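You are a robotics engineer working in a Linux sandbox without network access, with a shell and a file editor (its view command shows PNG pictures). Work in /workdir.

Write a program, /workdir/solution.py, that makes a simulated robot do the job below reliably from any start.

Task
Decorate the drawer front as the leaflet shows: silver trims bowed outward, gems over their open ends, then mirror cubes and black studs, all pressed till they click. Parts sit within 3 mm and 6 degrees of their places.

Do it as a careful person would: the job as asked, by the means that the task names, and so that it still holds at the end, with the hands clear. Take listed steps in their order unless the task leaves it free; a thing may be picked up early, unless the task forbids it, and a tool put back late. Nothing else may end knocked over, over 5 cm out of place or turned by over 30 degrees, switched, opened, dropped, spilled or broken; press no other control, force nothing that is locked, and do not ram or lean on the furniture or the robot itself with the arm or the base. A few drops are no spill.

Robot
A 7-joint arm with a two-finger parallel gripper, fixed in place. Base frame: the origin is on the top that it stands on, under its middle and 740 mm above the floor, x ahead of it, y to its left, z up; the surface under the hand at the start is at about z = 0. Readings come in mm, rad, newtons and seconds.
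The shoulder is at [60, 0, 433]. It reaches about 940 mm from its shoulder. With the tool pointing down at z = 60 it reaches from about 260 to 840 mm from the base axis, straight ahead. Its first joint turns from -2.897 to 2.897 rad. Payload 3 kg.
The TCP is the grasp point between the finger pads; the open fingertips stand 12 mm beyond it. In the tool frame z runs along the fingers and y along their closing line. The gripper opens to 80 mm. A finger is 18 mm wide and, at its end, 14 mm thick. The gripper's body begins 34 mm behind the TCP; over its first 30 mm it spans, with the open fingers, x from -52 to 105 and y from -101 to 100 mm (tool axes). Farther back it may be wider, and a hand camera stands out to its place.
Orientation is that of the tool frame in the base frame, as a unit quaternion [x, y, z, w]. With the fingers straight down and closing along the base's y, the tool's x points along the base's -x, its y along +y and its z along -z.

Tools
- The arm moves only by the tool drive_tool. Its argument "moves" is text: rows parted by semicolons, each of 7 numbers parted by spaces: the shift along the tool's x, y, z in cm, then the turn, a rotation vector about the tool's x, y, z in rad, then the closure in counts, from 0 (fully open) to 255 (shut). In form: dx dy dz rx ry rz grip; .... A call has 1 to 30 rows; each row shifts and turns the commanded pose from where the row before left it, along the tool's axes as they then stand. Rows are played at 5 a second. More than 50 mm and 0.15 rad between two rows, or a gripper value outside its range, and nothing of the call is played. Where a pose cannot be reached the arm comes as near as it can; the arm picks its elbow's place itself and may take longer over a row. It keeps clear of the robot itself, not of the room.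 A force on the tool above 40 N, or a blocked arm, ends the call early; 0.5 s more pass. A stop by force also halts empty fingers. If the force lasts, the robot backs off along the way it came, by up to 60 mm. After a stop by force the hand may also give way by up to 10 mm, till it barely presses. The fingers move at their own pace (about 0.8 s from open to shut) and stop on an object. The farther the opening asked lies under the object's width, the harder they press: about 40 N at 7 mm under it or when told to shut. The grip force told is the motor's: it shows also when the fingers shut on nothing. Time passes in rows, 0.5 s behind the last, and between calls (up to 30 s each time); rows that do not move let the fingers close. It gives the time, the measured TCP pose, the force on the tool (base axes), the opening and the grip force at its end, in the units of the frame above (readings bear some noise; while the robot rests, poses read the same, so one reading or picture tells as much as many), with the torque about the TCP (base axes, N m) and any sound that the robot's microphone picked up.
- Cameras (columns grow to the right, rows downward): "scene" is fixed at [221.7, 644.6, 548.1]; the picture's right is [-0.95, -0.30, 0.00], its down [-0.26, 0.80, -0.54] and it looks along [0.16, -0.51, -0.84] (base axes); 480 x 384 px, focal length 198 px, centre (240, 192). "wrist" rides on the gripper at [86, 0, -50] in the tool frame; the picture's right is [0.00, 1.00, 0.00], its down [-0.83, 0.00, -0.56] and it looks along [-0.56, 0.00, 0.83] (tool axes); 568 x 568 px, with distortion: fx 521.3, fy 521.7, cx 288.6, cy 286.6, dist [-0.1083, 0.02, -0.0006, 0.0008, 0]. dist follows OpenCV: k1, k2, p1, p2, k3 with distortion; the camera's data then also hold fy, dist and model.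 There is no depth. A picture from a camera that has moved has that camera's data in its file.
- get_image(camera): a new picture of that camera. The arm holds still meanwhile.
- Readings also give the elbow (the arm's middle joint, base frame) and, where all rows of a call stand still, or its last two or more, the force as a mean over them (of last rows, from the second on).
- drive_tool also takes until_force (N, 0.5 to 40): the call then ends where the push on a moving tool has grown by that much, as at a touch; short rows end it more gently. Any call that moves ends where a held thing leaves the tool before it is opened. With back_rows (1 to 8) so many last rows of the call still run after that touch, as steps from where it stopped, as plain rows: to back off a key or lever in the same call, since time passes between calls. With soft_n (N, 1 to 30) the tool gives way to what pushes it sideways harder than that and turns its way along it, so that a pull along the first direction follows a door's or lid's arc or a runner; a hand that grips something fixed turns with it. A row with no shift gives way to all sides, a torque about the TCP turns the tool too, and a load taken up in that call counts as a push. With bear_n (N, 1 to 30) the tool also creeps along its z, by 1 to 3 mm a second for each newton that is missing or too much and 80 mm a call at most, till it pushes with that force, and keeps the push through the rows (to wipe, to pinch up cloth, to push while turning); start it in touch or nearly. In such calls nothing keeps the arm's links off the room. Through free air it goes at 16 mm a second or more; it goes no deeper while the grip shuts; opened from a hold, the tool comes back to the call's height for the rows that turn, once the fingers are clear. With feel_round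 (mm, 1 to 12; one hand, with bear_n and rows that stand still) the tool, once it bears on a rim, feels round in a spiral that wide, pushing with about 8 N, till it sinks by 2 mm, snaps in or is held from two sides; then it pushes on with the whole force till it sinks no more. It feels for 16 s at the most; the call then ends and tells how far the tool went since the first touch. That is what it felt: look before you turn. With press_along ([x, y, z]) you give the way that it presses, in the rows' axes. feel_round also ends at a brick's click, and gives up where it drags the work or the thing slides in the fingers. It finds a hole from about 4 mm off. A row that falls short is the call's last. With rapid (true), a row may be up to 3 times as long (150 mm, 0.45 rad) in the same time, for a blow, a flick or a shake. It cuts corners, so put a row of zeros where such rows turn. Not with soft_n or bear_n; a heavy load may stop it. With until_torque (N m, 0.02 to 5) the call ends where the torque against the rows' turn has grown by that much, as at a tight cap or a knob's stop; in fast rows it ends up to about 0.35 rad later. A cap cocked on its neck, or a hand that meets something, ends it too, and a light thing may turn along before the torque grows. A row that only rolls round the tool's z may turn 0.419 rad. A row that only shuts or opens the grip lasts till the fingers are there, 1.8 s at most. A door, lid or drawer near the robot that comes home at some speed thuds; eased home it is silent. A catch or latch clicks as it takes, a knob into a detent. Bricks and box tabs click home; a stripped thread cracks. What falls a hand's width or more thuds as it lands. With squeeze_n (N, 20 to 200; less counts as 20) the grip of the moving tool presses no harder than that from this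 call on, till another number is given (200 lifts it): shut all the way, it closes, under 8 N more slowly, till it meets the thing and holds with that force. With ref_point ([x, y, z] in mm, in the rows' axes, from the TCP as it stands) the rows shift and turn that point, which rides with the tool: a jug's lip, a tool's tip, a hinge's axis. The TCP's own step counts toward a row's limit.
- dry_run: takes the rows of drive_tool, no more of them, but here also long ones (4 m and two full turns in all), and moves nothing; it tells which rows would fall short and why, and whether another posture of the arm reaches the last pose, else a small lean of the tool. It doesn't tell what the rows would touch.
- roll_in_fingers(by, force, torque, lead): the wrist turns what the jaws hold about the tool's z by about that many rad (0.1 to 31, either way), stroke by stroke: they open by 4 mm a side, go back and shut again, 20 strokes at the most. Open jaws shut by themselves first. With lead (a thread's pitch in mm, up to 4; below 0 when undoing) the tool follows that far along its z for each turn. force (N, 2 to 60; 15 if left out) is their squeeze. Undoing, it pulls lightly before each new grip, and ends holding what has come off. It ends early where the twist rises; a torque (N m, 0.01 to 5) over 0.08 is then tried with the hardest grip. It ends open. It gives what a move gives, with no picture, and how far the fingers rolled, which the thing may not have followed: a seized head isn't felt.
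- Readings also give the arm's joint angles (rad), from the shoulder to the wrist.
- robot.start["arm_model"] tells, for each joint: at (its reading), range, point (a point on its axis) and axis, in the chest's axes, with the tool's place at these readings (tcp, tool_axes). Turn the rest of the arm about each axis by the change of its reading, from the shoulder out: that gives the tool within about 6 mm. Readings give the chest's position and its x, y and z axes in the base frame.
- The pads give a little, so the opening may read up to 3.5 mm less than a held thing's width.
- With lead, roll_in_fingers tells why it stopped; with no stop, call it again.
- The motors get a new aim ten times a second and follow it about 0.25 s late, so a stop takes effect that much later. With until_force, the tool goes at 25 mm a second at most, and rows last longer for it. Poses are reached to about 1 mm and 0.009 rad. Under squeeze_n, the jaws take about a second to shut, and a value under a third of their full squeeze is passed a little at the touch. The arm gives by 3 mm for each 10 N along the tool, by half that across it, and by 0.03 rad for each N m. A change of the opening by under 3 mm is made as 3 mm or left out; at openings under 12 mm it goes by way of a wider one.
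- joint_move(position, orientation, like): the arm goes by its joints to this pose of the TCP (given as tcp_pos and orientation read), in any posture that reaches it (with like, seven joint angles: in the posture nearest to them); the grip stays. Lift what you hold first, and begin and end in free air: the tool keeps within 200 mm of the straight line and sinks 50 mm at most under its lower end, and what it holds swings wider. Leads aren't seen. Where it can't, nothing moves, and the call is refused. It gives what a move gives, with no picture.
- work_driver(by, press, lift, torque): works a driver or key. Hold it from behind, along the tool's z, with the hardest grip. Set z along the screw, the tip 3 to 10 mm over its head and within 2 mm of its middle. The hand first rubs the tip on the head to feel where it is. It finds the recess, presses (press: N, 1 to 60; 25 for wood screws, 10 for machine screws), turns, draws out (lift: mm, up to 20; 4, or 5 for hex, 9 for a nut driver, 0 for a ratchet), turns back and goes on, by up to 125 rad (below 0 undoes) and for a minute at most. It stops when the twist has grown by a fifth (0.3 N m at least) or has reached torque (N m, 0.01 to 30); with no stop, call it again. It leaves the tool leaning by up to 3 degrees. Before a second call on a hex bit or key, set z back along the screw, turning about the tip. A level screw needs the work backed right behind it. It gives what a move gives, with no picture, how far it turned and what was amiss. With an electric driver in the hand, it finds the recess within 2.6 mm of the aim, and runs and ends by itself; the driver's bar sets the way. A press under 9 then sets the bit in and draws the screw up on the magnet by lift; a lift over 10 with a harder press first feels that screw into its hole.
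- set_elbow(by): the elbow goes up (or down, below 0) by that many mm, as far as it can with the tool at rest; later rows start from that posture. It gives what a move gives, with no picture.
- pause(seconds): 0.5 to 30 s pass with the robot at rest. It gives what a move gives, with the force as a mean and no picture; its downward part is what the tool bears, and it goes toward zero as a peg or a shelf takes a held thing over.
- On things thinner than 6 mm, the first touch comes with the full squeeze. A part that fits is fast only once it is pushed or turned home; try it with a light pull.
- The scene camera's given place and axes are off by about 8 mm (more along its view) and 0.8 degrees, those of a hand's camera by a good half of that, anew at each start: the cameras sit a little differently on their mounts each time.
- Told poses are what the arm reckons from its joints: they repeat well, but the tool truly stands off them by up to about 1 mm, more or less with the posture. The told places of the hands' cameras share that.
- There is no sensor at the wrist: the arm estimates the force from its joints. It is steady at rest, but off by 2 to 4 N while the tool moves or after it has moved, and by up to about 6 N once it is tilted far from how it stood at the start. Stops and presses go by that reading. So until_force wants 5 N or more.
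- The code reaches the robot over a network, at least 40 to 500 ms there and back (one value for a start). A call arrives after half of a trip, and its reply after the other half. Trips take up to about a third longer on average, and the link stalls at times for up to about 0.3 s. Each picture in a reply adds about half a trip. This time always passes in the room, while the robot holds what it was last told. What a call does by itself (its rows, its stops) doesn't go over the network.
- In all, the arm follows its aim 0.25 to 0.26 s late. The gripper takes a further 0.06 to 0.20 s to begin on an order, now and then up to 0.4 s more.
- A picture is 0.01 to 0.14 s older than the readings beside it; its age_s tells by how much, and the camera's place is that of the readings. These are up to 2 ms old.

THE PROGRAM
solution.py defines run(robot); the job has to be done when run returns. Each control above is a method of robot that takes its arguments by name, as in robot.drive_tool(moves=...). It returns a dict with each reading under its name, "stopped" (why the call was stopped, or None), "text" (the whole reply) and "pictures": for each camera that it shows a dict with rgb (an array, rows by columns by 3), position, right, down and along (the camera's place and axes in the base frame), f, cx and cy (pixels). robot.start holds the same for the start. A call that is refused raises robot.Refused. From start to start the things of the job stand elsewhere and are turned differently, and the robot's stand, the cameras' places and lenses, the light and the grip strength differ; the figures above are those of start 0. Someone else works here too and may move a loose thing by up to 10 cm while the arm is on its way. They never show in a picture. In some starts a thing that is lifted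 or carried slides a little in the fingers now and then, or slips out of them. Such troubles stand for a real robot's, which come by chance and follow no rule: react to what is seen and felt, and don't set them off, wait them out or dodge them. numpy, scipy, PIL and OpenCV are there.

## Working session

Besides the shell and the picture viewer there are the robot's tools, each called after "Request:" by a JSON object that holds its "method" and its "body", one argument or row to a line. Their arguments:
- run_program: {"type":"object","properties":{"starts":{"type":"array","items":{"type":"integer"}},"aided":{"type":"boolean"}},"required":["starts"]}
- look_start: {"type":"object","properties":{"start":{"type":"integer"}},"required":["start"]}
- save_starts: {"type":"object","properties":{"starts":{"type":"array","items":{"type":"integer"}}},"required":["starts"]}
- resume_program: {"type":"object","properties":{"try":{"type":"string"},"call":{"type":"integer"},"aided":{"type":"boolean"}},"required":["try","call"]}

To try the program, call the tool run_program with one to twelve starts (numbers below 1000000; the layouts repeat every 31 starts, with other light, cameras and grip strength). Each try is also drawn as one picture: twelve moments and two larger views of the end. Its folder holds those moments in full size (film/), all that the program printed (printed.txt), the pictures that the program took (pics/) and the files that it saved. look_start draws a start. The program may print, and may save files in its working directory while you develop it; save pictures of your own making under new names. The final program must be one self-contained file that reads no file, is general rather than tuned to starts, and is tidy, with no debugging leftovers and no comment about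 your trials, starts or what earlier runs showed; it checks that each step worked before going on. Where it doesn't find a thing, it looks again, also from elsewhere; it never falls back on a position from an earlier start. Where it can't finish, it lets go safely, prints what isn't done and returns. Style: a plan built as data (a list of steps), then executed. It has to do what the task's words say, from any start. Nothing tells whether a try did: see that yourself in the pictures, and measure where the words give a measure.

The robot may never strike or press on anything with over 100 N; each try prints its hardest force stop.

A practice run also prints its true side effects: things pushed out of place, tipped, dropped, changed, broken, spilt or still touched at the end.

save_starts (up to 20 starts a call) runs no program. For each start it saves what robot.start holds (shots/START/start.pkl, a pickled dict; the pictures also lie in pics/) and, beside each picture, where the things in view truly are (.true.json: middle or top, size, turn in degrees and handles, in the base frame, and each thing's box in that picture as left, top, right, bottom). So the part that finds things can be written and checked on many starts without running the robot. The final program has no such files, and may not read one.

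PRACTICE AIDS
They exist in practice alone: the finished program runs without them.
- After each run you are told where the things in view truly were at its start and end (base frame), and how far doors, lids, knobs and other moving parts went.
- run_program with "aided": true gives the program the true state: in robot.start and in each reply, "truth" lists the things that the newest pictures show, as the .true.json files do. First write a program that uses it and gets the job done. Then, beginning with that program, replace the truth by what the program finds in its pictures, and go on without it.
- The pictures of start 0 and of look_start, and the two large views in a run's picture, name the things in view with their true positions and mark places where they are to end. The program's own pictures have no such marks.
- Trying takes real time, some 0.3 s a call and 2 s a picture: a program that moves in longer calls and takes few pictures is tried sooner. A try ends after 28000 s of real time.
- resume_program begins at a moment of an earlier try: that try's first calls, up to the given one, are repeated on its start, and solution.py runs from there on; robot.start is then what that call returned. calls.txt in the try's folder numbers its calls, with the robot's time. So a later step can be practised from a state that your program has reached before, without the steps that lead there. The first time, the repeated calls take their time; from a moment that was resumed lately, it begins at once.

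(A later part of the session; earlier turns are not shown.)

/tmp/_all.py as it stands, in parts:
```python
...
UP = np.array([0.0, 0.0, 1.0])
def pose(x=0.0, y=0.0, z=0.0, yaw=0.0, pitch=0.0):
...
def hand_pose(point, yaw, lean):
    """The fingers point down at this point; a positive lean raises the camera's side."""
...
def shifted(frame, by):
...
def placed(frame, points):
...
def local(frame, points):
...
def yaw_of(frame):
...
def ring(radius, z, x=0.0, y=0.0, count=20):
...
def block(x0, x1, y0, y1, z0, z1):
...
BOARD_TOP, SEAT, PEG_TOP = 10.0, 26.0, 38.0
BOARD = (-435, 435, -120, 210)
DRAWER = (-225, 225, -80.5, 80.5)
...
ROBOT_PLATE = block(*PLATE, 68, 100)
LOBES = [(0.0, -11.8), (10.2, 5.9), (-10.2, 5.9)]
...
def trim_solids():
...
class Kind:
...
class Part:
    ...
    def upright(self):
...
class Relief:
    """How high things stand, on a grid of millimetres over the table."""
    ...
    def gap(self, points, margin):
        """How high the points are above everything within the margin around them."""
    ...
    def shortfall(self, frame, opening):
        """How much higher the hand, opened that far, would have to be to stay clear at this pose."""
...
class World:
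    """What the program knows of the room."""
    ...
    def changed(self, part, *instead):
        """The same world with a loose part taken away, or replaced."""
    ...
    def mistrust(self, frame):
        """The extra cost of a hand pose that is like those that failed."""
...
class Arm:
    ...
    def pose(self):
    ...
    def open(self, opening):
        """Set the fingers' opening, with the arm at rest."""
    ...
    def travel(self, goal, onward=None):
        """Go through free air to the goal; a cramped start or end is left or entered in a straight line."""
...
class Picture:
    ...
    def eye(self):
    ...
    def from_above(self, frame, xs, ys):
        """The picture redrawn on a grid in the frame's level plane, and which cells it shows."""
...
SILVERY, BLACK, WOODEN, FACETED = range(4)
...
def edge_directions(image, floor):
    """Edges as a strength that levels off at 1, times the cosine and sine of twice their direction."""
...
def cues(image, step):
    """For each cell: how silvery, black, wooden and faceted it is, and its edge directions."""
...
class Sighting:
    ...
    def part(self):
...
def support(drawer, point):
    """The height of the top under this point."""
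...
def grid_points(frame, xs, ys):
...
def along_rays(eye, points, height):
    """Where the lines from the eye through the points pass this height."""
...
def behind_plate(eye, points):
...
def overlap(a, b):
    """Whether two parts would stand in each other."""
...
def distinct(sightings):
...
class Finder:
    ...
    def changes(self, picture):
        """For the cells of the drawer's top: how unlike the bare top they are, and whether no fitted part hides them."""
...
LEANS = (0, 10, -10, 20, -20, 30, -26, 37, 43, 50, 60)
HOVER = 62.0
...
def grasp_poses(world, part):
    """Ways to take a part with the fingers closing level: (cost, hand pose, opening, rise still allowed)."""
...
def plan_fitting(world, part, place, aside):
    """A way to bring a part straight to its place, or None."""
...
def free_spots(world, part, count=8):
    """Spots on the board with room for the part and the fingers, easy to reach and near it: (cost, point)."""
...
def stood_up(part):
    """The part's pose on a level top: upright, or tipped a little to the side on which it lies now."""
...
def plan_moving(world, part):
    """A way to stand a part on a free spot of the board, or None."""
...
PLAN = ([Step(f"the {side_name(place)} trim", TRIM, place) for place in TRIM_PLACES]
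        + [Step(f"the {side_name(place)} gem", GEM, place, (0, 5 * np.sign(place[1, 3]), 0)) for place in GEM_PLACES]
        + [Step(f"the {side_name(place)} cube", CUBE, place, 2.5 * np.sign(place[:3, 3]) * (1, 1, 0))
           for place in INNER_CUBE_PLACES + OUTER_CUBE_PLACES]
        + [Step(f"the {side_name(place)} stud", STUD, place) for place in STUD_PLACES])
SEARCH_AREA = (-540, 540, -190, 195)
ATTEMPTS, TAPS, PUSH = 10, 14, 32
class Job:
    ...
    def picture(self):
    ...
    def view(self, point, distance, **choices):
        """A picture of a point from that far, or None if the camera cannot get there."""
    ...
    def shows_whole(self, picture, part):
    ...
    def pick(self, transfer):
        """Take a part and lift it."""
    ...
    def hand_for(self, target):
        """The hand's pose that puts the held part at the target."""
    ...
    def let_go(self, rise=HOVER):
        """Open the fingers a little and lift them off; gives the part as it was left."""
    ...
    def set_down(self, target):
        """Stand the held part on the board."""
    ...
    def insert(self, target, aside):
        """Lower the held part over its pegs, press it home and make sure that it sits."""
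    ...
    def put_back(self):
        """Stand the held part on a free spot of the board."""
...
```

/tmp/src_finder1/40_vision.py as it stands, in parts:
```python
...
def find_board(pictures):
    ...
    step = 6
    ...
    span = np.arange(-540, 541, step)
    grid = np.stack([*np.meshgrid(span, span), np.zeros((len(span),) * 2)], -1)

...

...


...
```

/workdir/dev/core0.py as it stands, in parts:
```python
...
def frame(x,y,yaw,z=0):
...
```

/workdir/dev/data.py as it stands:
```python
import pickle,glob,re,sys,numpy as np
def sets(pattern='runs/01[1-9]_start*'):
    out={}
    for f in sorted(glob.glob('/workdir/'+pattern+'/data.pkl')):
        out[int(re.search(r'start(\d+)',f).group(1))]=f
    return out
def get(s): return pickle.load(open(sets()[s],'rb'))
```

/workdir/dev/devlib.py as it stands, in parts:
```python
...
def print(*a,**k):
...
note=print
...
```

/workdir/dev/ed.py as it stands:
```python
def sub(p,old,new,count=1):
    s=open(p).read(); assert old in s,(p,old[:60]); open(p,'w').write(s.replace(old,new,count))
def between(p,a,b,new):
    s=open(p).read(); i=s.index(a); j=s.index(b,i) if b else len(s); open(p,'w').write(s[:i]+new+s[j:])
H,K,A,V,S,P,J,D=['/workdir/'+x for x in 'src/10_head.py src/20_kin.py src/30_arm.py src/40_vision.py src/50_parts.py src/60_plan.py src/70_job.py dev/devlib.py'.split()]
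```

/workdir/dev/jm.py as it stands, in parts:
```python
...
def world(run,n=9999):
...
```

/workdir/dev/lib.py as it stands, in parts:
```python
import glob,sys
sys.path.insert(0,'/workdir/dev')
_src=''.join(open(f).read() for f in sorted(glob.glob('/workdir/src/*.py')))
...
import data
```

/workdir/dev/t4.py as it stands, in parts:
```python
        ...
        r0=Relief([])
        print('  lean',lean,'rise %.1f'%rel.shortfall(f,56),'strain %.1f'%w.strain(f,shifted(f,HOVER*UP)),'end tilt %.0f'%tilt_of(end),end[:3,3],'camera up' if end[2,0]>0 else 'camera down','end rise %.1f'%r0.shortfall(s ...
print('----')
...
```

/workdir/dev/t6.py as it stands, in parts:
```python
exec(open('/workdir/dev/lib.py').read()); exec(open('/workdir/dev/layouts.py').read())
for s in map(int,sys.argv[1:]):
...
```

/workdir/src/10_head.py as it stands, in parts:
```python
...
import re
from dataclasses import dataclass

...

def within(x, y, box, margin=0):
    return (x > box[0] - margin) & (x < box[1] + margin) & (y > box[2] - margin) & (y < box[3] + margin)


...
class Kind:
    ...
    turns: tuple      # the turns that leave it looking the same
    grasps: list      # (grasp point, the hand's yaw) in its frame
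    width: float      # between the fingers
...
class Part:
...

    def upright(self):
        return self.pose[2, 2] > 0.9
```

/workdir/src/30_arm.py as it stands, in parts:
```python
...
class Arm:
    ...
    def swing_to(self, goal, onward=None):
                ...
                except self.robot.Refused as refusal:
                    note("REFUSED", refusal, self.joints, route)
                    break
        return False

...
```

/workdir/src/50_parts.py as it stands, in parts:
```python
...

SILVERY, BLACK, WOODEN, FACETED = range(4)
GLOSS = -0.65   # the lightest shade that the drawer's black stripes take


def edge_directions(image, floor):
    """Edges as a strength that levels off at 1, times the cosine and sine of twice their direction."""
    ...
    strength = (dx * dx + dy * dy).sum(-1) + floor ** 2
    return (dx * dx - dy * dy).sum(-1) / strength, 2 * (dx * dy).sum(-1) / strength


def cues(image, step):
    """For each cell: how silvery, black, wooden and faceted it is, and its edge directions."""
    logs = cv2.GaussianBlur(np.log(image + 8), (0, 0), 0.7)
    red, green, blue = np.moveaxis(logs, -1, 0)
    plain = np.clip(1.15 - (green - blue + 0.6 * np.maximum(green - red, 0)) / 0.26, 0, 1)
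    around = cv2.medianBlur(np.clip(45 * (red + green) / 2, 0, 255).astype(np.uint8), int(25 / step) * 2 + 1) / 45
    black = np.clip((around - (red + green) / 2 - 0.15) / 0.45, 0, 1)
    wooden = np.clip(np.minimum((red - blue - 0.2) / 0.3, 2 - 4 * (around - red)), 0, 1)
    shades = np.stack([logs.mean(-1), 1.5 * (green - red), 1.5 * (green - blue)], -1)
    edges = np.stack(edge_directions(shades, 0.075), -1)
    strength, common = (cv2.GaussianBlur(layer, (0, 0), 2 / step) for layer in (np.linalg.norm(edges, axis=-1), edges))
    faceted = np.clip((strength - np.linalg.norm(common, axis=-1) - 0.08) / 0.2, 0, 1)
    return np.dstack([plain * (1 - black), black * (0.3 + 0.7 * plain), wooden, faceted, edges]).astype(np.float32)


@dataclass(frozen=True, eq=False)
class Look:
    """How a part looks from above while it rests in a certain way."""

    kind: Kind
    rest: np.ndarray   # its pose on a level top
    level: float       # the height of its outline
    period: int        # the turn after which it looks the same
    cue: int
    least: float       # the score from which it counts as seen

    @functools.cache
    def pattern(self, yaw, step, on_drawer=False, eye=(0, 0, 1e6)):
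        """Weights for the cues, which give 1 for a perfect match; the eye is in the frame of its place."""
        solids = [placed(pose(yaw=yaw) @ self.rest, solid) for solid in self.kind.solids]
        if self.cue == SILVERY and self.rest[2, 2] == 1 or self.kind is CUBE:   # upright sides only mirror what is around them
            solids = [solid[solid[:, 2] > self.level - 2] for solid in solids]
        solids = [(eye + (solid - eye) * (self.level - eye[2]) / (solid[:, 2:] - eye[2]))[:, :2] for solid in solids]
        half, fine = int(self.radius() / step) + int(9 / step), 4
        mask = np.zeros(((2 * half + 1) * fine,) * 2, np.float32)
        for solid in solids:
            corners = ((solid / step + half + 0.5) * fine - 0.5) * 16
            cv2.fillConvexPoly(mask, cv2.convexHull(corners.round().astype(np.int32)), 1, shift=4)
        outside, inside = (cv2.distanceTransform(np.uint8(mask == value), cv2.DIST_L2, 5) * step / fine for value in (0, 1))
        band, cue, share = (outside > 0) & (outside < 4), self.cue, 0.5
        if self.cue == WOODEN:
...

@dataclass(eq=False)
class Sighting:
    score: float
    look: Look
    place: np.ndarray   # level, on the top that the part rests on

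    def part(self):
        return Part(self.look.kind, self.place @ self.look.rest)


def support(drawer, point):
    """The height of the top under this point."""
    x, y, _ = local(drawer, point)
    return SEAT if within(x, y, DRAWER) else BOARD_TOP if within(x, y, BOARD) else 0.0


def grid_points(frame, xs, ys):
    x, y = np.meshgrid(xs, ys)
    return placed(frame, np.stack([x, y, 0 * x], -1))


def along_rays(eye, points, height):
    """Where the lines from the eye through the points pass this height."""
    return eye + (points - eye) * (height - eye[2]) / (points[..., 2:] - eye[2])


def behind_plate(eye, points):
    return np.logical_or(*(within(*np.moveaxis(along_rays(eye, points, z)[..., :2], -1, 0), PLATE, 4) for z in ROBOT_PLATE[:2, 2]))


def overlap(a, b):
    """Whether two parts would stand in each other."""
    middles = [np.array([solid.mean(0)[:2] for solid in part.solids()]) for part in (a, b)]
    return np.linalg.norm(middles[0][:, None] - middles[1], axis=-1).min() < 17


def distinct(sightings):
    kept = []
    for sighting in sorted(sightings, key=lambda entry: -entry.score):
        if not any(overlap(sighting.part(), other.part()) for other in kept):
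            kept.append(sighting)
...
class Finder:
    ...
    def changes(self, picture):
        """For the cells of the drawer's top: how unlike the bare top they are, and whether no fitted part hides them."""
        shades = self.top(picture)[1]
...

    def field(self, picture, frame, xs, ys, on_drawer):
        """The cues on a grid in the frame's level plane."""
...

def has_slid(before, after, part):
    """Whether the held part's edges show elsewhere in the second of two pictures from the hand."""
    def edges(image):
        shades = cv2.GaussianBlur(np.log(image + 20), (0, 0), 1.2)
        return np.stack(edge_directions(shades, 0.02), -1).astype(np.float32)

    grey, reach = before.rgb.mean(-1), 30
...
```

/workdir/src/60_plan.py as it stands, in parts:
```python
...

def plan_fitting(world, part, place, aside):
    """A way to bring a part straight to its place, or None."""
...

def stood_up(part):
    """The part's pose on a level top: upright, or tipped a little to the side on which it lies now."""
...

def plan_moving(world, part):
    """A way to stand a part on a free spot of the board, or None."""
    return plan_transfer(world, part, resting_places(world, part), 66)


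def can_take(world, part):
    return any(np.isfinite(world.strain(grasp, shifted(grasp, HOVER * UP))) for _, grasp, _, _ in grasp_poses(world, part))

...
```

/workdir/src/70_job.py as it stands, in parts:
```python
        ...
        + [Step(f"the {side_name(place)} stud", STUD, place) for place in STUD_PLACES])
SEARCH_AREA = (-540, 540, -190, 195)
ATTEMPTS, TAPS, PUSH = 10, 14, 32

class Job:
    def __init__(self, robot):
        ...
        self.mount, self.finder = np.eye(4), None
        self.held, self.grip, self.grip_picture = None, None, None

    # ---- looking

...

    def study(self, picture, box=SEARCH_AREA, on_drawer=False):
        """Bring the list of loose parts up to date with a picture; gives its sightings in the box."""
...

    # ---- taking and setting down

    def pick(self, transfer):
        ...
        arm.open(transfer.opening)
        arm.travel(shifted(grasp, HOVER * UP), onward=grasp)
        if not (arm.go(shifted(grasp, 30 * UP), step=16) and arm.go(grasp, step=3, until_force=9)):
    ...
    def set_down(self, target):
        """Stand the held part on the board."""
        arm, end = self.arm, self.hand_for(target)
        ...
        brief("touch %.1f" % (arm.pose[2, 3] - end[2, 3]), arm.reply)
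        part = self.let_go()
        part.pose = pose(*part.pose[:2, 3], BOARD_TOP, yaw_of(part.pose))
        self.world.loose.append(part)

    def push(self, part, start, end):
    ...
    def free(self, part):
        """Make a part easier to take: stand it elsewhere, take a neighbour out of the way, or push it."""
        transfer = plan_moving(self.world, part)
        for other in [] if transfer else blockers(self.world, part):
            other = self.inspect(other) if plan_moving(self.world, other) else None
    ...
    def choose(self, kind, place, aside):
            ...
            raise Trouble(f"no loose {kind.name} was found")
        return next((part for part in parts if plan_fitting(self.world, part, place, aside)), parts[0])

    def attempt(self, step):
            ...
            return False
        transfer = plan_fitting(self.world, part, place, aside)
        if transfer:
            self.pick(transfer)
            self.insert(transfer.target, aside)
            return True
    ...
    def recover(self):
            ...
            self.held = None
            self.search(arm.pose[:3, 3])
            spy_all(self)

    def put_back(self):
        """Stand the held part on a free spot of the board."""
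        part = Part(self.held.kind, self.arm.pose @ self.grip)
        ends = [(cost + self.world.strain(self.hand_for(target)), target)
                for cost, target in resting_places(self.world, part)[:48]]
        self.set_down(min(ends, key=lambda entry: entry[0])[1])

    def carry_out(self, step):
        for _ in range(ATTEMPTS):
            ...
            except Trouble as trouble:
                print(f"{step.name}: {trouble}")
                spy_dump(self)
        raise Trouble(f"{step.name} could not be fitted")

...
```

```bash
cd /workdir && python - <<'EOF'
exec(open('/workdir/dev/ed.py').read())
between(S,"SILVERY, BLACK, WOODEN","def edge_directions",'''GLOSS = -0.65   # the lightest shade that the drawer's black stripes take


''')
between(S,"def cues(image, step):","@dataclass(eq=False)\nclass Sighting",'''def cues(image, step):
    """How silvery, black, wooden and faceted the cells of an image are, and their edge directions."""
    logs = cv2.GaussianBlur(np.log(image + 8), (0, 0), 0.7)
    red, green, blue = np.moveaxis(logs, -1, 0)
    plain = np.clip(1.15 - (green - blue + 0.6 * np.maximum(green - red, 0)) / 0.26, 0, 1)
    around = cv2.medianBlur(np.clip(45 * (red + green) / 2, 0, 255).astype(np.uint8), int(25 / step) * 2 + 1) / 45
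    black = np.clip((around - (red + green) / 2 - 0.15) / 0.45, 0, 1)
    edges = edge_directions(np.stack([logs.mean(-1), 1.5 * (green - red), 1.5 * (green - blue)], -1), 0.075)
    strength, common = (cv2.GaussianBlur(layer, (0, 0), 2 / step) for layer in (np.linalg.norm(edges, axis=-1), edges))
    return {"silvery": plain * (1 - black), "black": black * (0.3 + 0.7 * plain), "frame": 0 * plain,
            "wooden": np.clip(np.minimum((red - blue - 0.2) / 0.3, 2 - 4 * (around - red)), 0, 1),
            "faceted": np.clip((strength - np.linalg.norm(common, axis=-1) - 0.08) / 0.2, 0, 1)}, edges


@dataclass(frozen=True, eq=False)
class Look:
    """How a part looks from above while it rests in a certain way."""

    kind: Kind
    rest: np.ndarray   # its pose on a level top
    level: float       # the height of its outline
    period: int        # the turn after which it looks the same
    cue: str
    least: float       # the score from which it counts as seen
    on_drawer: bool = False

    @functools.cache
    def pattern(self, yaw, step, eye=(0, 0, 1e6)):
        """Weights for its cue and the edges, which give 1 for a perfect match; the eye is in the frame of its place."""
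        solids = [placed(pose(yaw=yaw) @ self.rest, solid) for solid in self.kind.solids]
        if self.kind is CUBE or (self.kind is not STUD and self.rest[2, 2] == 1):   # upright sides only mirror
            solids = [solid[solid[:, 2] > self.level - 2] for solid in solids]
        half, fine = int(self.radius() / step) + int(9 / step), 4
        mask = np.zeros(((2 * half + 1) * fine,) * 2, np.float32)
        for solid in solids:
            corners = ((along_rays(np.array(eye), solid, self.level)[:, :2] / step + half + 0.5) * fine - 0.5) * 16
            cv2.fillConvexPoly(mask, cv2.convexHull(corners.round().astype(np.int32)), 1, shift=4)
        outside, inside = (cv2.distanceTransform(np.uint8(mask == value), cv2.DIST_L2, 5) * step / fine for value in (0, 1))
        band = (outside > 0) & (outside < 4)
        if self.cue == "wooden":   # a face round a socket
            mask, band = mask * (inside < 8), inside > 8.5
        elif self.kind is CUBE:    # a bright frame round a mirror
            mask *= inside < 1.7
        mask, band = (cv2.resize(np.float32(layer), None, fx=1 / fine, fy=1 / fine, interpolation=cv2.INTER_AREA)
                      for layer in (mask, band))
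        edges = edge_directions(cv2.GaussianBlur(mask, (0, 0), 0.6), 1.0)
        weights = np.dstack([mask / mask.sum() - band / band.sum(), edges / np.linalg.norm(edges, axis=-1).sum()])
        return np.float32(weights if self.cue == "frame" else weights / 2)

    def radius(self):
        return np.linalg.norm(placed(self.rest, np.vstack(self.kind.solids))[:, :2], axis=1).max()


def lying(kind, tilt, roll):
    """The pose of a part that has fallen over toward its x, centred and resting on the top."""
    rest = pose(pitch=tilt) @ pose(yaw=roll) @ pose(z=-kind.height / 2)
    return shifted(rest, -UP * placed(rest, np.vstack(kind.solids))[:, 2].min())


TUMBLED = [(GEM, lying(GEM, 84, -90), 16, 360, "silvery", 0.38), (GEM, lying(GEM, 71, 90), 19, 360, "silvery", 0.38),
           (GEM, lying(GEM, 180, -90), 18, 120, "silvery", 0.45), (STUD, lying(STUD, 90, 0), 10, 360, "black", 0.47),
           (CUBE, lying(CUBE, 180, 0), 24.5, 90, "wooden", 0.5)]
BOARD_LOOKS = [Look(*entry) for entry in [(TRIM, pose(), 24, 360, "silvery", 0.42), (GEM, pose(), 25.5, 120, "silvery", 0.45),
                                          (CUBE, pose(), 24.5, 90, "silvery", 0.48), (STUD, pose(), 10, 1, "black", 0.45)] + TUMBLED]
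DRAWER_LOOKS = [Look(*entry, True) for entry in [(TRIM, pose(), 24, 360, "faceted", 0.4), (GEM, pose(), 25.5, 120, "faceted", 0.45),
                                                 (CUBE, pose(), 24.5, 90, "frame", 0.47), (STUD, pose(), 10, 1, "black", 0.47)] + TUMBLED]


''')
sub(S,"    return (dx * dx - dy * dy).sum(-1) / strength, 2 * (dx * dy).sum(-1) / strength\n",
      "    return np.float32(np.dstack([(dx * dx - dy * dy).sum(-1) / strength, 2 * (dx * dy).sum(-1) / strength]))\n")
sub(S,'''        shades = cv2.GaussianBlur(np.log(image + 20), (0, 0), 1.2)
        return np.stack(edge_directions(shades, 0.02), -1).astype(np.float32)
''','''        return edge_directions(cv2.GaussianBlur(np.log(image + 20), (0, 0), 1.2), 0.02)
''')
sub(S,'''"""For the cells of the drawer's top: how unlike the bare top they are, and whether no fitted part hides them."""''',
      '''"""Layers on the drawer's top: how unlike the bare top it is, where fitted parts hide it, and ones."""''')
between(S,"    def field(self, picture","def has_slid",'''    def field(self, picture, frame, xs, ys, look):
        """The look's cue and the edges, on a grid in the frame's level plane."""
        image, shown = picture.from_above(frame, xs, ys)
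        (layers, edges), cells = cues(image / self.white, xs[1] - xs[0]), grid_points(frame, xs, ys)
        weight = 1.0 * (shown & ~behind_plate(picture.eye(), cells))
        if look.on_drawer:
            spots = np.float32(self.spots(picture, cells))
            change, hidden, on_top = cv2.split(cv2.remap(self.changes(picture), spots, None, cv2.INTER_LINEAR))
            layers["silvery"] += change - on_top * layers["silvery"]
            layers["black"] *= change
            weight *= 1 - hidden
        return np.float32(np.dstack([layers[look.cue], edges]) * weight[..., None])

    def sight(self, picture, box, looks):
        """What a picture shows that is like these looks, with its middle in this box of the drawer's frame."""
        drawer, step, found = self.world.drawer, 1.25, []
        for look in looks:
            half, level = len(look.pattern(0, step)) // 2, look.level + (SEAT if look.on_drawer else BOARD_TOP)
            xs, ys = (np.arange(low - half * step, high + half * step, step) for low, high in (box[:2], box[2:]))
            field = self.field(picture, shifted(drawer, level * UP), xs, ys, look)
            if not look.on_drawer:
                field[(ys[:, None] > 215) | within(xs, ys[:, None], DRAWER, 4)] = 0
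            yaws = range(0, look.period, 4 if look.kind is TRIM else 10)
            scores = np.stack([cv2.matchTemplate(field, look.pattern(yaw, step), cv2.TM_CCORR) for yaw in yaws])
            best = scores.max(0)
            peaks = (best > look.least - 0.1 * look.on_drawer) & (best == ndimage.maximum_filter(best, 11))
            for row, column in np.argwhere(peaks):
                point = placed(drawer, (xs[column + half], ys[row + half], level))
                top = support(drawer, point)
                place = pose(*along_rays(picture.eye(), point, top + look.level)[:2], top,
                             yaw_of(drawer) + yaws[scores[:, row, column].argmax()])
                if look.on_drawer == (top == SEAT):
                    found.append(Sighting(best[row, column], look, place))
        return sorted(found, key=lambda entry: -entry.score)

    def sharpen(self, picture, sighting):
        """The same sighting, fitted to a fraction of a millimetre."""
        step, look = 0.4, sighting.look
        pattern = look.pattern(0, step, tuple(local(sighting.place, picture.eye())))
        half = len(pattern) // 2
        span = np.arange(-half - 60, half + 61) * step
        field = self.field(picture, shifted(sighting.place, look.level * UP), span, span, look)

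        def misfit(values):
            warp = cv2.getRotationMatrix2D((half, half), -values[2], 1)
            warp[:, 2] += 60 + values[:2] / step
            window = cv2.warpAffine(field, warp, pattern.shape[:2], flags=cv2.INTER_LINEAR | cv2.WARP_INVERSE_MAP)
            return -float((window * pattern).sum())

        turn = 0 if look.period == 1 else 60 / look.radius()
        simplex = [[-0.5, -0.5, -turn / 2], [1, 0, 0], [0, 1, 0], [0, 0, turn]]
        fit = optimize.minimize(misfit, np.zeros(3), method="Nelder-Mead",
                                options={"initial_simplex": simplex, "xatol": 0.03, "fatol": 1e-4})
        return Sighting(-fit.fun, look, sighting.place @ pose(*fit.x[:2], 0, fit.x[2]))

    def shows_socket(self, picture, cube):
        """Whether the face that would hold the socket of a cube at this pose is wooden, not a mirror."""
        span = np.arange(-8, 8.1)
        red, _, blue = np.moveaxis(np.log(picture.from_above(cube, span, span)[0] / self.white + 8), -1, 0)
        note("socket %.2f %.2f" % tuple(np.percentile(red - blue, (30, 50))))
        return np.percentile(red - blue, 30) > 0.4


''')
sub(S,"    for sighting in sorted(sightings, key=lambda entry: -entry.score):","    for sighting in sightings:")
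sub(S,"def distinct(sightings):\n",'def distinct(sightings):\n    """The sightings that do not overlap a better one."""\n')
# grid_points into geometry
sub(S,'''def grid_points(frame, xs, ys):
    x, y = np.meshgrid(xs, ys)
    return placed(frame, np.stack([x, y, 0 * x], -1))


''','')
sub(H,"def within(x",'''def grid_points(frame, xs, ys):
    x, y = np.meshgrid(xs, ys)
    return placed(frame, np.stack([x, y, 0 * x], -1))


def within(x''')
sub(V,'''        x, y = np.meshgrid(xs, ys)
        pixels = self.pixels(placed(frame, np.stack([x, y, 0 * x], -1))).astype(np.float32)
''','''        pixels = np.float32(self.pixels(grid_points(frame, xs, ys)))
''')
sub(V,"grid = np.stack([*np.meshgrid(span, span), np.zeros((len(span),) * 2)], -1)","grid = grid_points(pose(), span, span)")
# kinds with widths
between(H,"    grasps: list ","@dataclass(eq=False)\nclass Part",'''    grasps: list      # (grasp point, the hand's yaw, the width between the fingers) in its frame


TRIM = Kind("trim", trim_solids(), 24, (0,),
            [(placed(pose(-90, yaw=arc), (90, 0, 17)), arc + yaw, 28) for arc in (0, 10, -10, 19, -19) for yaw in (90, 270)])
GEM = Kind("gem", [np.vstack([ring(13.5, 0), ring(13.5, 24.5)])]
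           + [np.vstack([ring(10, 25, *lobe), ring(10, 26, *lobe), ring(5.5, 30, *lobe)]) for lobe in LOBES],
           31, (0, 120, 240),
           [(placed(pose(yaw=turn), point), turn + yaw, width) for point, width in (((0, 5.9, 25.5), 40), ((0, 0, 5), 27))
            for turn in (0, 120, 240) for yaw in (90, 270)])
CUBE = Kind("cube", [block(-12.3, 12.3, -12.3, 12.3, 0, 24.5)], 24.5, (0, 90, 180, 270),
            [((0, 0, z), yaw, 24.6) for z in (22, 3) for yaw in (0, 90, 180, 270)])
STUD = Kind("stud", [np.vstack([ring(10, 0), ring(10, 13), ring(5.5, 18)])], 18, tuple(range(0, 360, 30)),
            [((0, 0, 14), yaw, 20) for yaw in range(0, 360, 30)])


''')
# planning
between(P,"@dataclass(eq=False)\nclass Transfer","def plan_fitting",'''@dataclass(eq=False)
class Grasp:
    hand: np.ndarray
    width: float     # of the part, between the fingers
    opening: float   # of the fingers as they come down
    play: float      # how much higher the hand may take hold
    cost: float


@dataclass(eq=False)
class Transfer:
    part: Part
    grasp: Grasp
    target: np.ndarray   # the part's pose at the end


def tilt_of(frame):
    return np.degrees(np.arccos(np.clip(abs(frame[2, 2]), 0, 1)))


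def grasps_of(world, part):
    """The ways to take a part with the fingers closing level."""
    relief, most = world.relief(), 4 if part.upright() else 8
    for point, yaw, width in part.kind.grasps:
        turned = part.pose @ pose(yaw=yaw + 90)
        if abs(turned[2, 0]) > 0.2:
            continue
        yaw = yaw_of(turned) - 90
        for lean, slide in itertools.product(LEANS, (0, 2.5, -2.5, 5, -5) if part.kind is not TRIM else (0,)):
            hand = hand_pose(placed(part.pose, point) + placed(pose(yaw=yaw), (slide, 0, 0)), yaw, lean)
            for spare in (16, 8):
                rise = relief.shortfall(hand, width + spare)
                if rise <= most:
                    cost = 0.06 * np.hypot(*point[:2]) + 0.15 * abs(slide) + 0.03 * (16 - spare) + 0.05 * rise
                    yield Grasp(shifted(hand, rise * UP), width, width + spare, most - rise, cost + world.mistrust(hand))
                    break


def plan_transfer(world, part, targets, steepest, aside=(0, 0, 0)):
    """The easiest way to carry a part to one of the targets, (cost, pose), coming down so far aside of it; or None."""
    after, options, strains = world.changed(part).relief(), [], {}
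    for grasp in grasps_of(world, part):
        grip = np.linalg.inv(part.pose) @ grasp.hand
        for extra, target in targets:
            end = target @ grip
            if end[2, 2] < -np.cos(np.radians(steepest)):
                options.append((grasp.cost + extra + (tilt_of(end) / 22) ** 2, grasp, end, target))

    def strain(frame, aside=(0, 0, 0)):
        key = (*np.round(frame[:3, 3] / 2.5), *np.round(frame[:3, :3], 2).flat)
        if key not in strains:
            strains[key] = world.strain(frame, shifted(frame, 25 * UP + aside), shifted(frame, HOVER * UP + aside))
        return strains[key]

    best, least = None, np.inf
    for cost, grasp, end, target in sorted(options, key=lambda option: option[0]):
        if cost >= least:
            break
        if not np.isfinite(strain(grasp.hand)):
            continue
        rise = after.shortfall(shifted(end, -1.5 * UP), grasp.width + 7)
        if rise > (grasp.play + 1 if part.upright() else 0):
            continue
        cost += 0.05 * rise + strain(grasp.hand) + strain(end, aside) + world.mistrust(end)
        cost += 0.002 * abs((yaw_of(end) - yaw_of(grasp.hand) + 180) % 360 - 180)
        if cost < least:
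            best, least = Transfer(part, replace(grasp, hand=shifted(grasp.hand, rise * UP)), target), cost
    return best


''')
sub(H,"from dataclasses import dataclass","from dataclasses import dataclass, replace")
between(P,"def stood_up(part):","def plan_moving",'''def next_rests(part):
    """Poses on a level top from which the part settles upright or, if it is upside down now, on its side."""
    if part.upright():
        return [pose()]
    if part.pose[2, 2] < -0.7:
        return [lying(part.kind, 102, turn - 90) for turn in part.kind.turns]
    heading = np.degrees(np.arctan2(part.pose[1, 2], part.pose[0, 2]))
    roll = yaw_of(pose(pitch=-np.degrees(np.arccos(part.pose[2, 2]))) @ pose(yaw=-heading) @ part.pose)
    return [lying(part.kind, 12, roll)]


def resting_places(world, part, rests):
    return [(cost, pose(*spot, yaw) @ rest) for cost, spot in free_spots(world, part) for yaw in range(0, 360, 30) for rest in rests]


''')
sub(P,'''    """A way to stand a part on a free spot of the board, or None."""
    return plan_transfer(world, part, resting_places(world, part), 66)''','''    """A way to put a part on a free spot of the board, turning it toward upright; or None."""
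    return plan_transfer(world, part, resting_places(world, part, next_rests(part)), 66)''')
sub(P,"any(np.isfinite(world.strain(grasp, shifted(grasp, HOVER * UP))) for _, grasp, _, _ in grasp_poses(world, part))",
      "any(np.isfinite(world.strain(grasp.hand, shifted(grasp.hand, HOVER * UP))) for grasp in grasps_of(world, part))")
sub(A,'''                    note("REFUSED", refusal, self.joints, route)
                    break
''','''                    note("REFUSED", refusal, self.joints, route)
''')
EOF
grep -n "\.width\|grasp_poses\|LOOKS\|transfer\.\(cost\|opening\|grasp\)" src/*.py dev/t6.py dev/layouts.py | cut -c1-170
```

```text
src/30_arm.py:49:        if len(self.load) and (self.width < self.load_width - 4 or "left the tool" in str(reply.get("stopped"))):
src/50_parts.py:77:BOARD_LOOKS = [Look(*entry) for entry in [(TRIM, pose(), 24, 360, "silvery", 0.42), (GEM, pose(), 25.5, 120, "silvery", 0.45),
src/50_parts.py:79:DRAWER_LOOKS = [Look(*entry, True) for entry in [(TRIM, pose(), 24, 360, "faceted", 0.4), (GEM, pose(), 25.5, 120, "faceted", 0.45),
src/60_plan.py:69:        rise = after.shortfall(shifted(end, -1.5 * UP), grasp.width + 7)
src/70_job.py:94:        sightings = self.finder.sight(picture, box, LOOKS, on_drawer)
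src/70_job.py:153:            note("inspect", part.kind.name, LOOKS.index(best.look), round(best.score, 2), part.pose[:3, 3], round(yaw_of(best.place), 1))
src/70_job.py:162:        arm, part, grasp = self.arm, transfer.part, transfer.grasp
src/70_job.py:163:        note("pick", part.kind.name, "grasp", grasp[:3, 3], "yaw %.0f" % (yaw_of(grasp) + 180), "z", grasp[:3, 2], "open", transfer.opening, "cost %.2f"
src/70_job.py:164:        arm.open(transfer.opening)
src/70_job.py:173:        if abs(arm.width - part.kind.width + 1) > 3.5:
src/70_job.py:175:            arm.open(transfer.opening)
src/70_job.py:181:        arm.load, arm.load_width = placed(self.grip, np.vstack(part.kind.solids)), arm.width
src/70_job.py:196:        arm.open(part.kind.width + 7)
dev/layouts.py:17:            L=LOOKS[4 if t['tilt']>78 else 5]
```

```bash
cd /workdir && python - <<'EOF'
exec(open('/workdir/dev/ed.py').read())
sub(J,"SEARCH_AREA = (-540, 540, -190, 195)\nATTEMPTS, TAPS, PUSH = 10, 14, 32","SEARCH_AREA = (-600, 600, -360, 195)\nATTEMPTS, TAPS, PUSH = 16, 14, 32")
sub(J,"        self.held, self.grip, self.grip_picture = None, None, None\n","        self.held, self.grip, self.grip_picture = None, None, None\n        self.upset = set()   # the kinds of which a part may have tumbled, or landed on the drawer\n")
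between(J,"    def study(self","    # ---- taking and setting down",'''    def on_drawer(self, part):
        return support(self.world.drawer, part.middle()) == SEAT

    def study(self, picture, box=SEARCH_AREA):
        """Bring the list of loose parts around the drawer up to date with a picture; gives its sightings in the box."""
        drawer = self.world.drawer
        xs, ys = np.arange(box[0], box[1] + 1, 5), np.arange(box[2], box[3] + 1, 5)
        rows, columns = np.nonzero(picture.from_above(shifted(drawer, 30 * UP), xs, ys)[1])
        if not len(rows):
            return []
        box = (xs[columns.min()], xs[columns.max()] + 1, ys[rows.min()], ys[rows.max()] + 1)
        sightings = self.finder.sight(picture, box, BOARD_LOOKS)
        loose = [part for part in self.world.loose if self.on_drawer(part)
                 or not (within(*local(drawer, part.middle())[:2], box, -6) and self.shows_whole(picture, part))]
        for part in (sighting.part() for sighting in distinct(sightings)):
            others = [other for other in loose if not overlap(part, other)]
            if len(others) == len(loose) or self.shows_whole(picture, part):
                loose = others + [part]
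        self.world.loose = loose
        return sightings

    def missing(self):
        """The kinds of which fewer parts are known than the plan needs."""
        needed, known = ([thing.kind for thing in things] for things in (PLAN, self.world.loose + self.world.fitted))
        return {kind for kind in needed if known.count(kind) < needed.count(kind)}

    def search(self, around, pictures=(), distance=380):
        """Look over the table, outward from a point, until no part is missing."""
        xs, ys = np.arange(*SEARCH_AREA[:2], 5), np.arange(*SEARCH_AREA[2:], 5)
        cells = grid_points(shifted(self.world.drawer, BOARD_TOP * UP), xs, ys)
        unseen = Relief([ROBOT_PLATE]).gap(cells, 25) > 0
        nearness = 1 / (1 + (np.linalg.norm(cells - around, axis=-1) / 200) ** 2)
        nearness[~within(xs, ys[:, None], BOARD, 80)] *= 0.3
        pictures = list(pictures)
        while pictures or (self.missing() and unseen.sum() > 20):
            if pictures:
                picture = pictures.pop()
            else:
                spot = (ndimage.gaussian_filter(unseen * nearness, 14) * unseen).argmax()
                point = cells.reshape(-1, 3)[spot]
                unseen &= np.linalg.norm(cells - point, axis=-1) > 60
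                picture = self.view(point, distance)
            if picture:
                self.study(picture)
                self.search_drawer(picture)
                shown = picture.from_above(shifted(self.world.drawer, 30 * UP), xs, ys)[1]
                unseen &= ~ndimage.binary_erosion(shown, iterations=7, border_value=1)
        note("search", [(p.kind.name, local(self.world.drawer, p.pose[:3, 3]).round(), p.upright()) for p in self.world.loose])

    def search_drawer(self, picture):
        """Take a close look at the spots on the drawer that a picture shows to be most like a lost part."""
        looks = [look for look in DRAWER_LOOKS if look.kind in self.missing() & self.upset]
        parts = [sighting.part() for sighting in distinct(self.finder.sight(picture, DRAWER, looks))]
        for part in [part for part in parts if not any(overlap(part, other) for other in self.world.loose)][:3]:
            if part.kind in self.missing():
                self.inspect(part)

    def inspect(self, part):
        """Look at a part from close above. Gives it with its exact pose, or None if it is not there."""
        for _ in range(2):
            middle = part.middle()
            picture = self.view(middle, 190)
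            self.world.loose = [other for other in self.world.loose if other is not part]
            if picture is None:
                return None
            x, y, _ = local(self.world.drawer, middle)
            box, looks = (x - 75, x + 75, y - 75, y + 75), [look for look in DRAWER_LOOKS if look.kind in self.upset]
            near = {entry.look: entry for entry in (self.study(picture, box) + self.finder.sight(picture, box, looks))[::-1]
                    if entry.look.kind is part.kind and np.linalg.norm((entry.part().middle() - middle)[:2]) < 45}
            near = [self.finder.sharpen(picture, entry) for entry in near.values()]
            note("inspect", part.kind.name, [((BOARD_LOOKS + DRAWER_LOOKS).index(e.look), round(e.score, 2)) for e in near])
            near = [entry for entry in near if entry.score > entry.look.least or not entry.look.on_drawer]
            if not near:
                return None
            part = max(near, key=lambda entry: entry.score).part()
            if any(overlap(part, other) and other.kind is not part.kind for other in self.world.loose):
                return None
            self.world.loose = [other for other in self.world.loose if not overlap(part, other)] + [part]
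            if np.linalg.norm((part.middle() - middle)[:2]) < 20:
                break
        return part

    def find_socket(self, cube):
        """Look at a cube on the board from all sides, and correct its pose if its socket is not underneath."""
        middle, picture = cube.middle(), None
        cube.pose = place = pose(*middle[:2], BOARD_TOP, yaw_of(cube.pose))
        for turn, tilt in ((0, 90), (90, 90), (180, 90), (270, 90), (0, 180)):
            guess = place @ pose(yaw=turn) @ lying(CUBE, tilt, 0)
            if tilt == 90:
                picture = self.view(middle, 190, yaws=yaw_of(place) + turn + np.arange(-40, 41, 20), leans=(0, -10, 8))
            if picture and self.finder.shows_socket(picture, guess):
                cube.pose = guess
                return

''')
between(J,"        arm, part, grasp = self.arm, transfer.part, transfer.grasp","        arm.travel(shifted(grasp, HOVER",'''        arm, part, grasp = self.arm, transfer.part, transfer.grasp.hand
        note("pick", part.kind.name, "grasp", grasp[:3, 3], "yaw %.0f" % (yaw_of(grasp) + 180), "z", grasp[:3, 2], "open", transfer.grasp.opening)
        arm.open(transfer.grasp.opening)
''')
sub(J,"if abs(arm.width - part.kind.width + 1) > 3.5:","if abs(arm.width - transfer.grasp.width + 1) > 3.5:")
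sub(J,"            arm.open(transfer.opening)\n","            arm.open(transfer.grasp.opening)\n")
sub(J,"arm.open(part.kind.width + 7)","arm.open(arm.load_width + 7.5)")
sub(J,'''        part = self.let_go()
        part.pose = pose(*part.pose[:2, 3], BOARD_TOP, yaw_of(part.pose))
        self.world.loose.append(part)
''','''        self.world.loose.append(self.let_go())
''')
sub(J,'"""Stand the held part on the board."""','"""Put the held part down on the board."""')
sub(J,'''        return next((part for part in parts if plan_fitting(self.world, part, place, aside)), parts[0])
''','''        in_the_way = [part for part in parts if self.on_drawer(part)]
        return next(itertools.chain(in_the_way, (part for part in parts if plan_fitting(self.world, part, place, aside)), parts))
''')
sub(J,'''        transfer = plan_fitting(self.world, part, place, aside)
        if transfer:
            self.pick(transfer)
            self.insert(''','''        in_doubt = part.kind is CUBE and CUBE in self.upset   # from above, a cube on its side looks upright
        if in_doubt and support(self.world.drawer, part.middle()) == BOARD_TOP:
            self.find_socket(part)
            in_doubt = False
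        transfer = None if in_doubt else plan_fitting(self.world, part, place, aside)
        if transfer:
            self.pick(transfer)
            self.insert(''')
sub(J,"            self.search(arm.pose[:3, 3])\n","            self.search(arm.pose[:3, 3], distance=320)\n")
between(J,"    def put_back(self):","    def carry_out",'''    def put_back(self):
        """Put the held part on a free spot of the board, resting as it did before."""
        rest = shifted(self.held.pose, -self.held.pose[:3, 3])
        rest[2, 3] = -placed(rest, np.vstack(self.held.kind.solids))[:, 2].min()
        places = resting_places(self.world, Part(self.held.kind, self.arm.pose @ self.grip), [rest])[:48]
        self.set_down(min(places, key=lambda entry: entry[0] + self.world.strain(self.hand_for(entry[1])))[1])

''')
sub(J,'''                print(f"{step.name}: {trouble}")
''','''                print(f"{step.name}: {trouble}")
                self.upset.add(step.kind)
''')
sub('/workdir/dev/layouts.py',"LOOKS[","BOARD_LOOKS[")
EOF
cat dev/t6.py | head -30; python - <<'EOF'
exec(open('/workdir/dev/lib.py').read())
exec(open('/workdir/dev/layouts.py').read())
import time
w=World(); w.drawer=pose(260,345,0,-90)
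for name,rest,kind in [('gem180',lying(GEM,180,-90),GEM),('gem84',lying(GEM,84,-90),GEM),('gem71',lying(GEM,71,90),GEM),('cube180',lying(CUBE,180,0),CUBE),('cube90',lying(CUBE,90,0),CUBE),('stud90',lying(STUD,90,0),STUD)]:
    res=[]
    t=time.time()
    for yaw in (0,50,100,150,200,250,300):
        p=Part(kind,w.drawer@pose(-100,140,BOARD_TOP,yaw)@rest); w.loose=[p]
        tr=plan_moving(w,p)
        res.append('None' if tr is None else '%d>%d(%d)'%(tilt_of(tr.grasp.hand),tilt_of(tr.target@np.linalg.inv(p.pose)@tr.grasp.hand),tr.grasp.width))
    print(name,res,'%.1fs'%((time.time()-t)/7))
EOF
```

```text
exec(open('/workdir/dev/lib.py').read()); exec(open('/workdir/dev/layouts.py').read())
for s in map(int,sys.argv[1:]):
    w=layout(s)
    if w.drawer is None: continue
    out=[]; t0=time.time()
    for step in PLAN:
        place=w.drawer@step.place
        for k in range(4):
            parts=sorted((p for p in w.loose if p.kind is step.kind),key=lambda p:apart(p.pose,place))
            if not parts: out.append('-'); w.fitted.append(Part(step.kind,place)); break
            tr=next((t for t in (plan_fitting(w,p,place,w.drawer[:3,:3]@step.aside) for p in parts) if t),None)
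            if tr:
                w.loose.remove(tr.part); w.fitted.append(Part(step.kind,tr.target)); e=tr.target@np.linalg.inv(tr.part.pose)@tr.grasp
                out.append('%s%.1f/%.0f'%(step.kind.name[0],tr.cost,tilt_of(e))); break
            p=parts[0]; tr=plan_moving(w,p)
            if not tr:
                for b in blockers(w,p):
                    tr=plan_moving(w,b)
                    if tr: out.append('[block]'); break
            if tr:
                e=tr.target@np.linalg.inv(tr.part.pose)@tr.grasp
                out.append('[move %.1f %.0f>%.0f]'%(tr.cost,tilt_of(tr.grasp),tilt_of(e))); w.loose.remove(tr.part); w.loose.append(Part(tr.part.kind,pose(*tr.target[:2,3],10,yaw_of(tr.target)))); continue
            pu=plan_push(w,p)
            if pu:
                d=pu[1][:3,3]-pu[0][:3,3]; out.append('[push %s %s]'%(pu[0][:3,3].round(),d.round())); p.pose=shifted(p.pose,d*.87); continue
            out.append('FAIL'+str(p.pose[:3,3].round())); w.loose.remove(p); w.fitted.append(Part(step.kind,place)); break
    print(s,'%.0fs'%(time.time()-t0),' '.join(out),flush=True)
gem180 ['49>28(27)', '49>28(27)', '49>28(27)', '49>28(27)', '59>18(27)', '50>27(27)', '49>28(27)'] 1.8s
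gem84 ['10>62(40)', 'None', 'None', 'None', '49>22(40)', '42>28(40)', '20>52(40)'] 0.6s
gem71 ['37>22(40)', '29>28(40)', '29>28(40)', '20>39(40)', '59>1(40)', '49>8(40)', '25>33(40)'] 2.3s
cube180 ['49>28(24)', '49>28(24)', '59>18(24)', '49>27(24)', '59>18(24)', '49>28(24)', '50>28(24)'] 1.2s
cube90 ['None', 'None', 'None', 'None', '49>28(24)', '42>34(24)', '20>57(24)'] 0.5s
stud90 ['None', 'None', 'None', 'None', '49>28(20)', 'None', 'None'] 0.3s
```

```bash
cd /workdir && python - <<'EOF'
exec(open('/workdir/dev/lib.py').read())
w=World(); w.drawer=pose(260,345,0,-90)
for name,rest,kind,yaw in [('gem84',lying(GEM,84,-90),GEM,100),('cube90',lying(CUBE,90,0),CUBE,0),('stud90',lying(STUD,90,0),STUD,300)]:
    p=Part(kind,w.drawer@pose(-100,140,BOARD_TOP,yaw)@rest); w.loose=[p]; after=w.changed(p).relief()
    tg=resting_places(w,p,next_rests(p))[0][1]
    print(name,'top points',p.pose[:3,2])
    seen=set()
    for g in grasps_of(w,p):
        end=tg@np.linalg.inv(p.pose)@g.hand
        if end[2,2]>-np.cos(np.radians(66)): continue
        rise=after.shortfall(shifted(end,-1.5*UP),g.width+7)
        key=(g.width,round(tilt_of(g.hand)),round(g.hand[2,0],1),rise>0)
        if key in seen: continue
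        seen.add(key)
        print('  w',g.width,'z',g.hand[:3,2],'xz %.2f'%g.hand[2,0],'play %.1f'%g.play,'strain %.1f'%w.strain(g.hand,shifted(g.hand,62*UP)),'end tilt %.0f xz %.2f rise %.1f'%(tilt_of(end),end[2,0],rise))
EOF
```

```text
gem84 top points [0.98 0.17 0.1 ]
  w 40 z [-0.17 -0.03 -0.98] xz 0.17 play 3.3 strain 0.0 end tilt 62 xz -0.88 rise 61.8
  w 40 z [-0.34 -0.06 -0.94] xz 0.34 play 2.4 strain 0.2 end tilt 52 xz -0.79 rise 54.2
  w 40 z [-0.49 -0.09 -0.87] xz 0.50 play 1.8 strain inf end tilt 42 xz -0.67 rise 33.3
  w 40 z [-0.59 -0.1  -0.8 ] xz 0.60 play 1.7 strain inf end tilt 35 xz -0.57 rise 18.2
  w 40 z [-0.67 -0.12 -0.73] xz 0.68 play 1.8 strain inf end tilt 29 xz -0.48 rise 5.2
  w 40 z [-0.75 -0.13 -0.64] xz 0.77 play 0.9 strain inf end tilt 22 xz -0.37 rise 0.0
  w 40 z [-0.17 -0.03 -0.98] xz -0.17 play 3.3 strain inf end tilt 62 xz 0.88 rise 15.6
  w 40 z [-0.34 -0.06 -0.94] xz -0.34 play 2.4 strain inf end tilt 52 xz 0.79 rise 2.4
  w 40 z [-0.34 -0.06 -0.94] xz -0.34 play 2.4 strain inf end tilt 52 xz 0.79 rise 0.0
  w 40 z [-0.43 -0.08 -0.9 ] xz -0.44 play 2.0 strain inf end tilt 46 xz 0.72 rise 0.0
  w 27 z [-0.17 -0.03 -0.98] xz 0.17 play 7.1 strain 0.0 end tilt 62 xz -0.88 rise 93.8
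  w 27 z [-0.34 -0.06 -0.94] xz 0.34 play 2.4 strain 0.0 end tilt 52 xz -0.79 rise 73.0
  w 27 z [-0.49 -0.09 -0.87] xz 0.50 play 1.9 strain 0.2 end tilt 42 xz -0.67 rise 52.1
  w 27 z [-0.59 -0.1  -0.8 ] xz 0.60 play 5.1 strain inf end tilt 35 xz -0.57 rise 33.3
  w 27 z [-0.67 -0.12 -0.73] xz 0.68 play 2.8 strain inf end tilt 29 xz -0.48 rise 31.3
  w 27 z [-0.17 -0.03 -0.98] xz -0.17 play 7.1 strain inf end tilt 62 xz 0.88 rise 35.6
  w 27 z [-0.34 -0.06 -0.94] xz -0.34 play 2.4 strain inf end tilt 52 xz 0.79 rise 21.2
  w 27 z [-0.43 -0.08 -0.9 ] xz -0.44 play 3.7 strain inf end tilt 46 xz 0.72 rise 13.7
cube90 top points [ 0. -1.  0.]
  w 24.6 z [-0.    0.34 -0.94] xz 0.34 play 4.4 strain inf end tilt 58 xz -0.85 rise 69.8
  w 24.6 z [-0.    0.5  -0.87] xz 0.50 play 3.9 strain inf end tilt 48 xz -0.74 rise 53.8
  w 24.6 z [-0.   0.6 -0.8] xz 0.60 play 3.8 strain inf end tilt 41 xz -0.66 rise 41.8
  w 24.6 z [-0.    0.68 -0.73] xz 0.68 play 3.9 strain inf end tilt 35 xz -0.57 rise 31.2
  w 24.6 z [-0.    0.77 -0.64] xz 0.77 play 3.3 strain inf end tilt 28 xz -0.47 rise 18.4
  w 24.6 z [-0.    0.34 -0.94] xz -0.34 play 4.4 strain inf end tilt 58 xz 0.85 rise 25.6
  w 24.6 z [-0.    0.44 -0.9 ] xz -0.44 play 4.1 strain inf end tilt 52 xz 0.79 rise 17.7
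stud90 top points [-0.87 -0.5   0.  ]
  w 20 z [ 0.3   0.17 -0.94] xz 0.34 play 2.1 strain 0.0 end tilt 58 xz -0.85 rise 65.7
  w 20 z [ 0.43  0.25 -0.87] xz 0.50 play 1.6 strain 0.7 end tilt 48 xz -0.74 rise 49.6
  w 20 z [ 0.3   0.17 -0.94] xz -0.34 play 2.1 strain 0.0 end tilt 58 xz 0.85 rise 21.5
```

```bash
cd /workdir && python - <<'EOF'
exec(open('/workdir/dev/ed.py').read())
sub(H,'''    def upright(self):
''','''    def rest(self):
        """Its pose if it lay as it does, but on a level top with its middle over the origin."""
        return shifted(self.pose, -np.r_[self.middle()[:2], np.vstack(self.solids())[:, 2].min()])

    def upright(self):
''')
between(S,"def lying(kind","TUMBLED =",'''def lying(kind, tilt, roll):
    """The pose on a level top of a part that has fallen over toward its x."""
    return Part(kind, pose(pitch=tilt) @ pose(yaw=roll)).rest()


''')
sub(J,'''        rest = shifted(self.held.pose, -self.held.pose[:3, 3])
        rest[2, 3] = -placed(rest, np.vstack(self.held.kind.solids))[:, 2].min()
        places = resting_places(self.world, Part(self.held.kind, self.arm.pose @ self.grip), [rest])[:48]
''','''        places = resting_places(self.world, Part(self.held.kind, self.arm.pose @ self.grip), [self.held.rest()])[:48]
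''')
sub(P,"def can_take(",'''def plan_turning(world, part):
    """A way to lay a fallen part down elsewhere, so that it can be turned toward upright from there; or None."""
    for _, target in resting_places(world, part, [part.rest()]) if can_take(world, part) else ():
        moved, transfer = Part(part.kind, target), plan_transfer(world, part, [(0, target)], 44)
        if transfer and plan_moving(world.changed(part, moved), moved):
            return transfer
    return None


def can_take(''')
sub(J,'''        transfer = plan_moving(self.world, part)
        for other''','''        transfer = plan_moving(self.world, part) or plan_turning(self.world, part)
        for other''')
sub('/workdir/dev/t6.py',"@tr.grasp\n","@tr.grasp.hand\n",2)
sub('/workdir/dev/t6.py',"tr.cost,tilt_of(e))); break","tr.grasp.cost,tilt_of(e))); break")
sub('/workdir/dev/t6.py',"(tr.cost,tilt_of(tr.grasp),","(tr.grasp.cost,tilt_of(tr.grasp.hand),")
sub('/workdir/dev/t6.py',"p=parts[0]; tr=plan_moving(w,p)","p=parts[0]; tr=plan_moving(w,p) or plan_turning(w,p)")
sub('/workdir/dev/t6.py',"Part(tr.part.kind,pose(*tr.target[:2,3],10,yaw_of(tr.target)))","Part(tr.part.kind,pose(*tr.target[:2,3],10,yaw_of(tr.target)) if tr.target[2,2]>0.9 else tr.target)")
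EOF
python - <<'EOF'
exec(open('/workdir/dev/lib.py').read())
import time
for D in (pose(260,345,0,-90),pose(260,245,0,-90)):
  w=World(); w.drawer=D
  for name,rest,kind in [('gem84',lying(GEM,84,-90),GEM),('cube90',lying(CUBE,90,0),CUBE),('stud90',lying(STUD,90,0),STUD)]:
    res=[]
    t=time.time()
    for yaw in (0,50,100,150,300):
        p=Part(kind,w.drawer@pose(-100,140,BOARD_TOP,yaw)@rest); w.loose=[p]
        tr=plan_moving(w,p); tag=''
        if not tr: tr=plan_turning(w,p); tag='T'
        res.append('None' if tr is None else tag+'%d>%d(%d)'%(tilt_of(tr.grasp.hand),tilt_of(tr.target@np.linalg.inv(p.pose)@tr.grasp.hand),tr.grasp.width))
    print(name,res,'%.1fs'%((time.time()-t)/5))
EOF
(python dev/t6.py $(seq 0 2 30) > /tmp/a.txt & python dev/t6.py $(seq 1 2 30) > /tmp/b.txt; wait); cat /tmp/a.txt /tmp/b.txt | sort -n | sed -E 's/ [tgcs][0-9.]+\/[0-9]+//g' | tr '\n' ';'
```

```text
Still running in the background as job /tmp/bash_jobs.1000/e7000d9bc1c4 (pid 6592).
```

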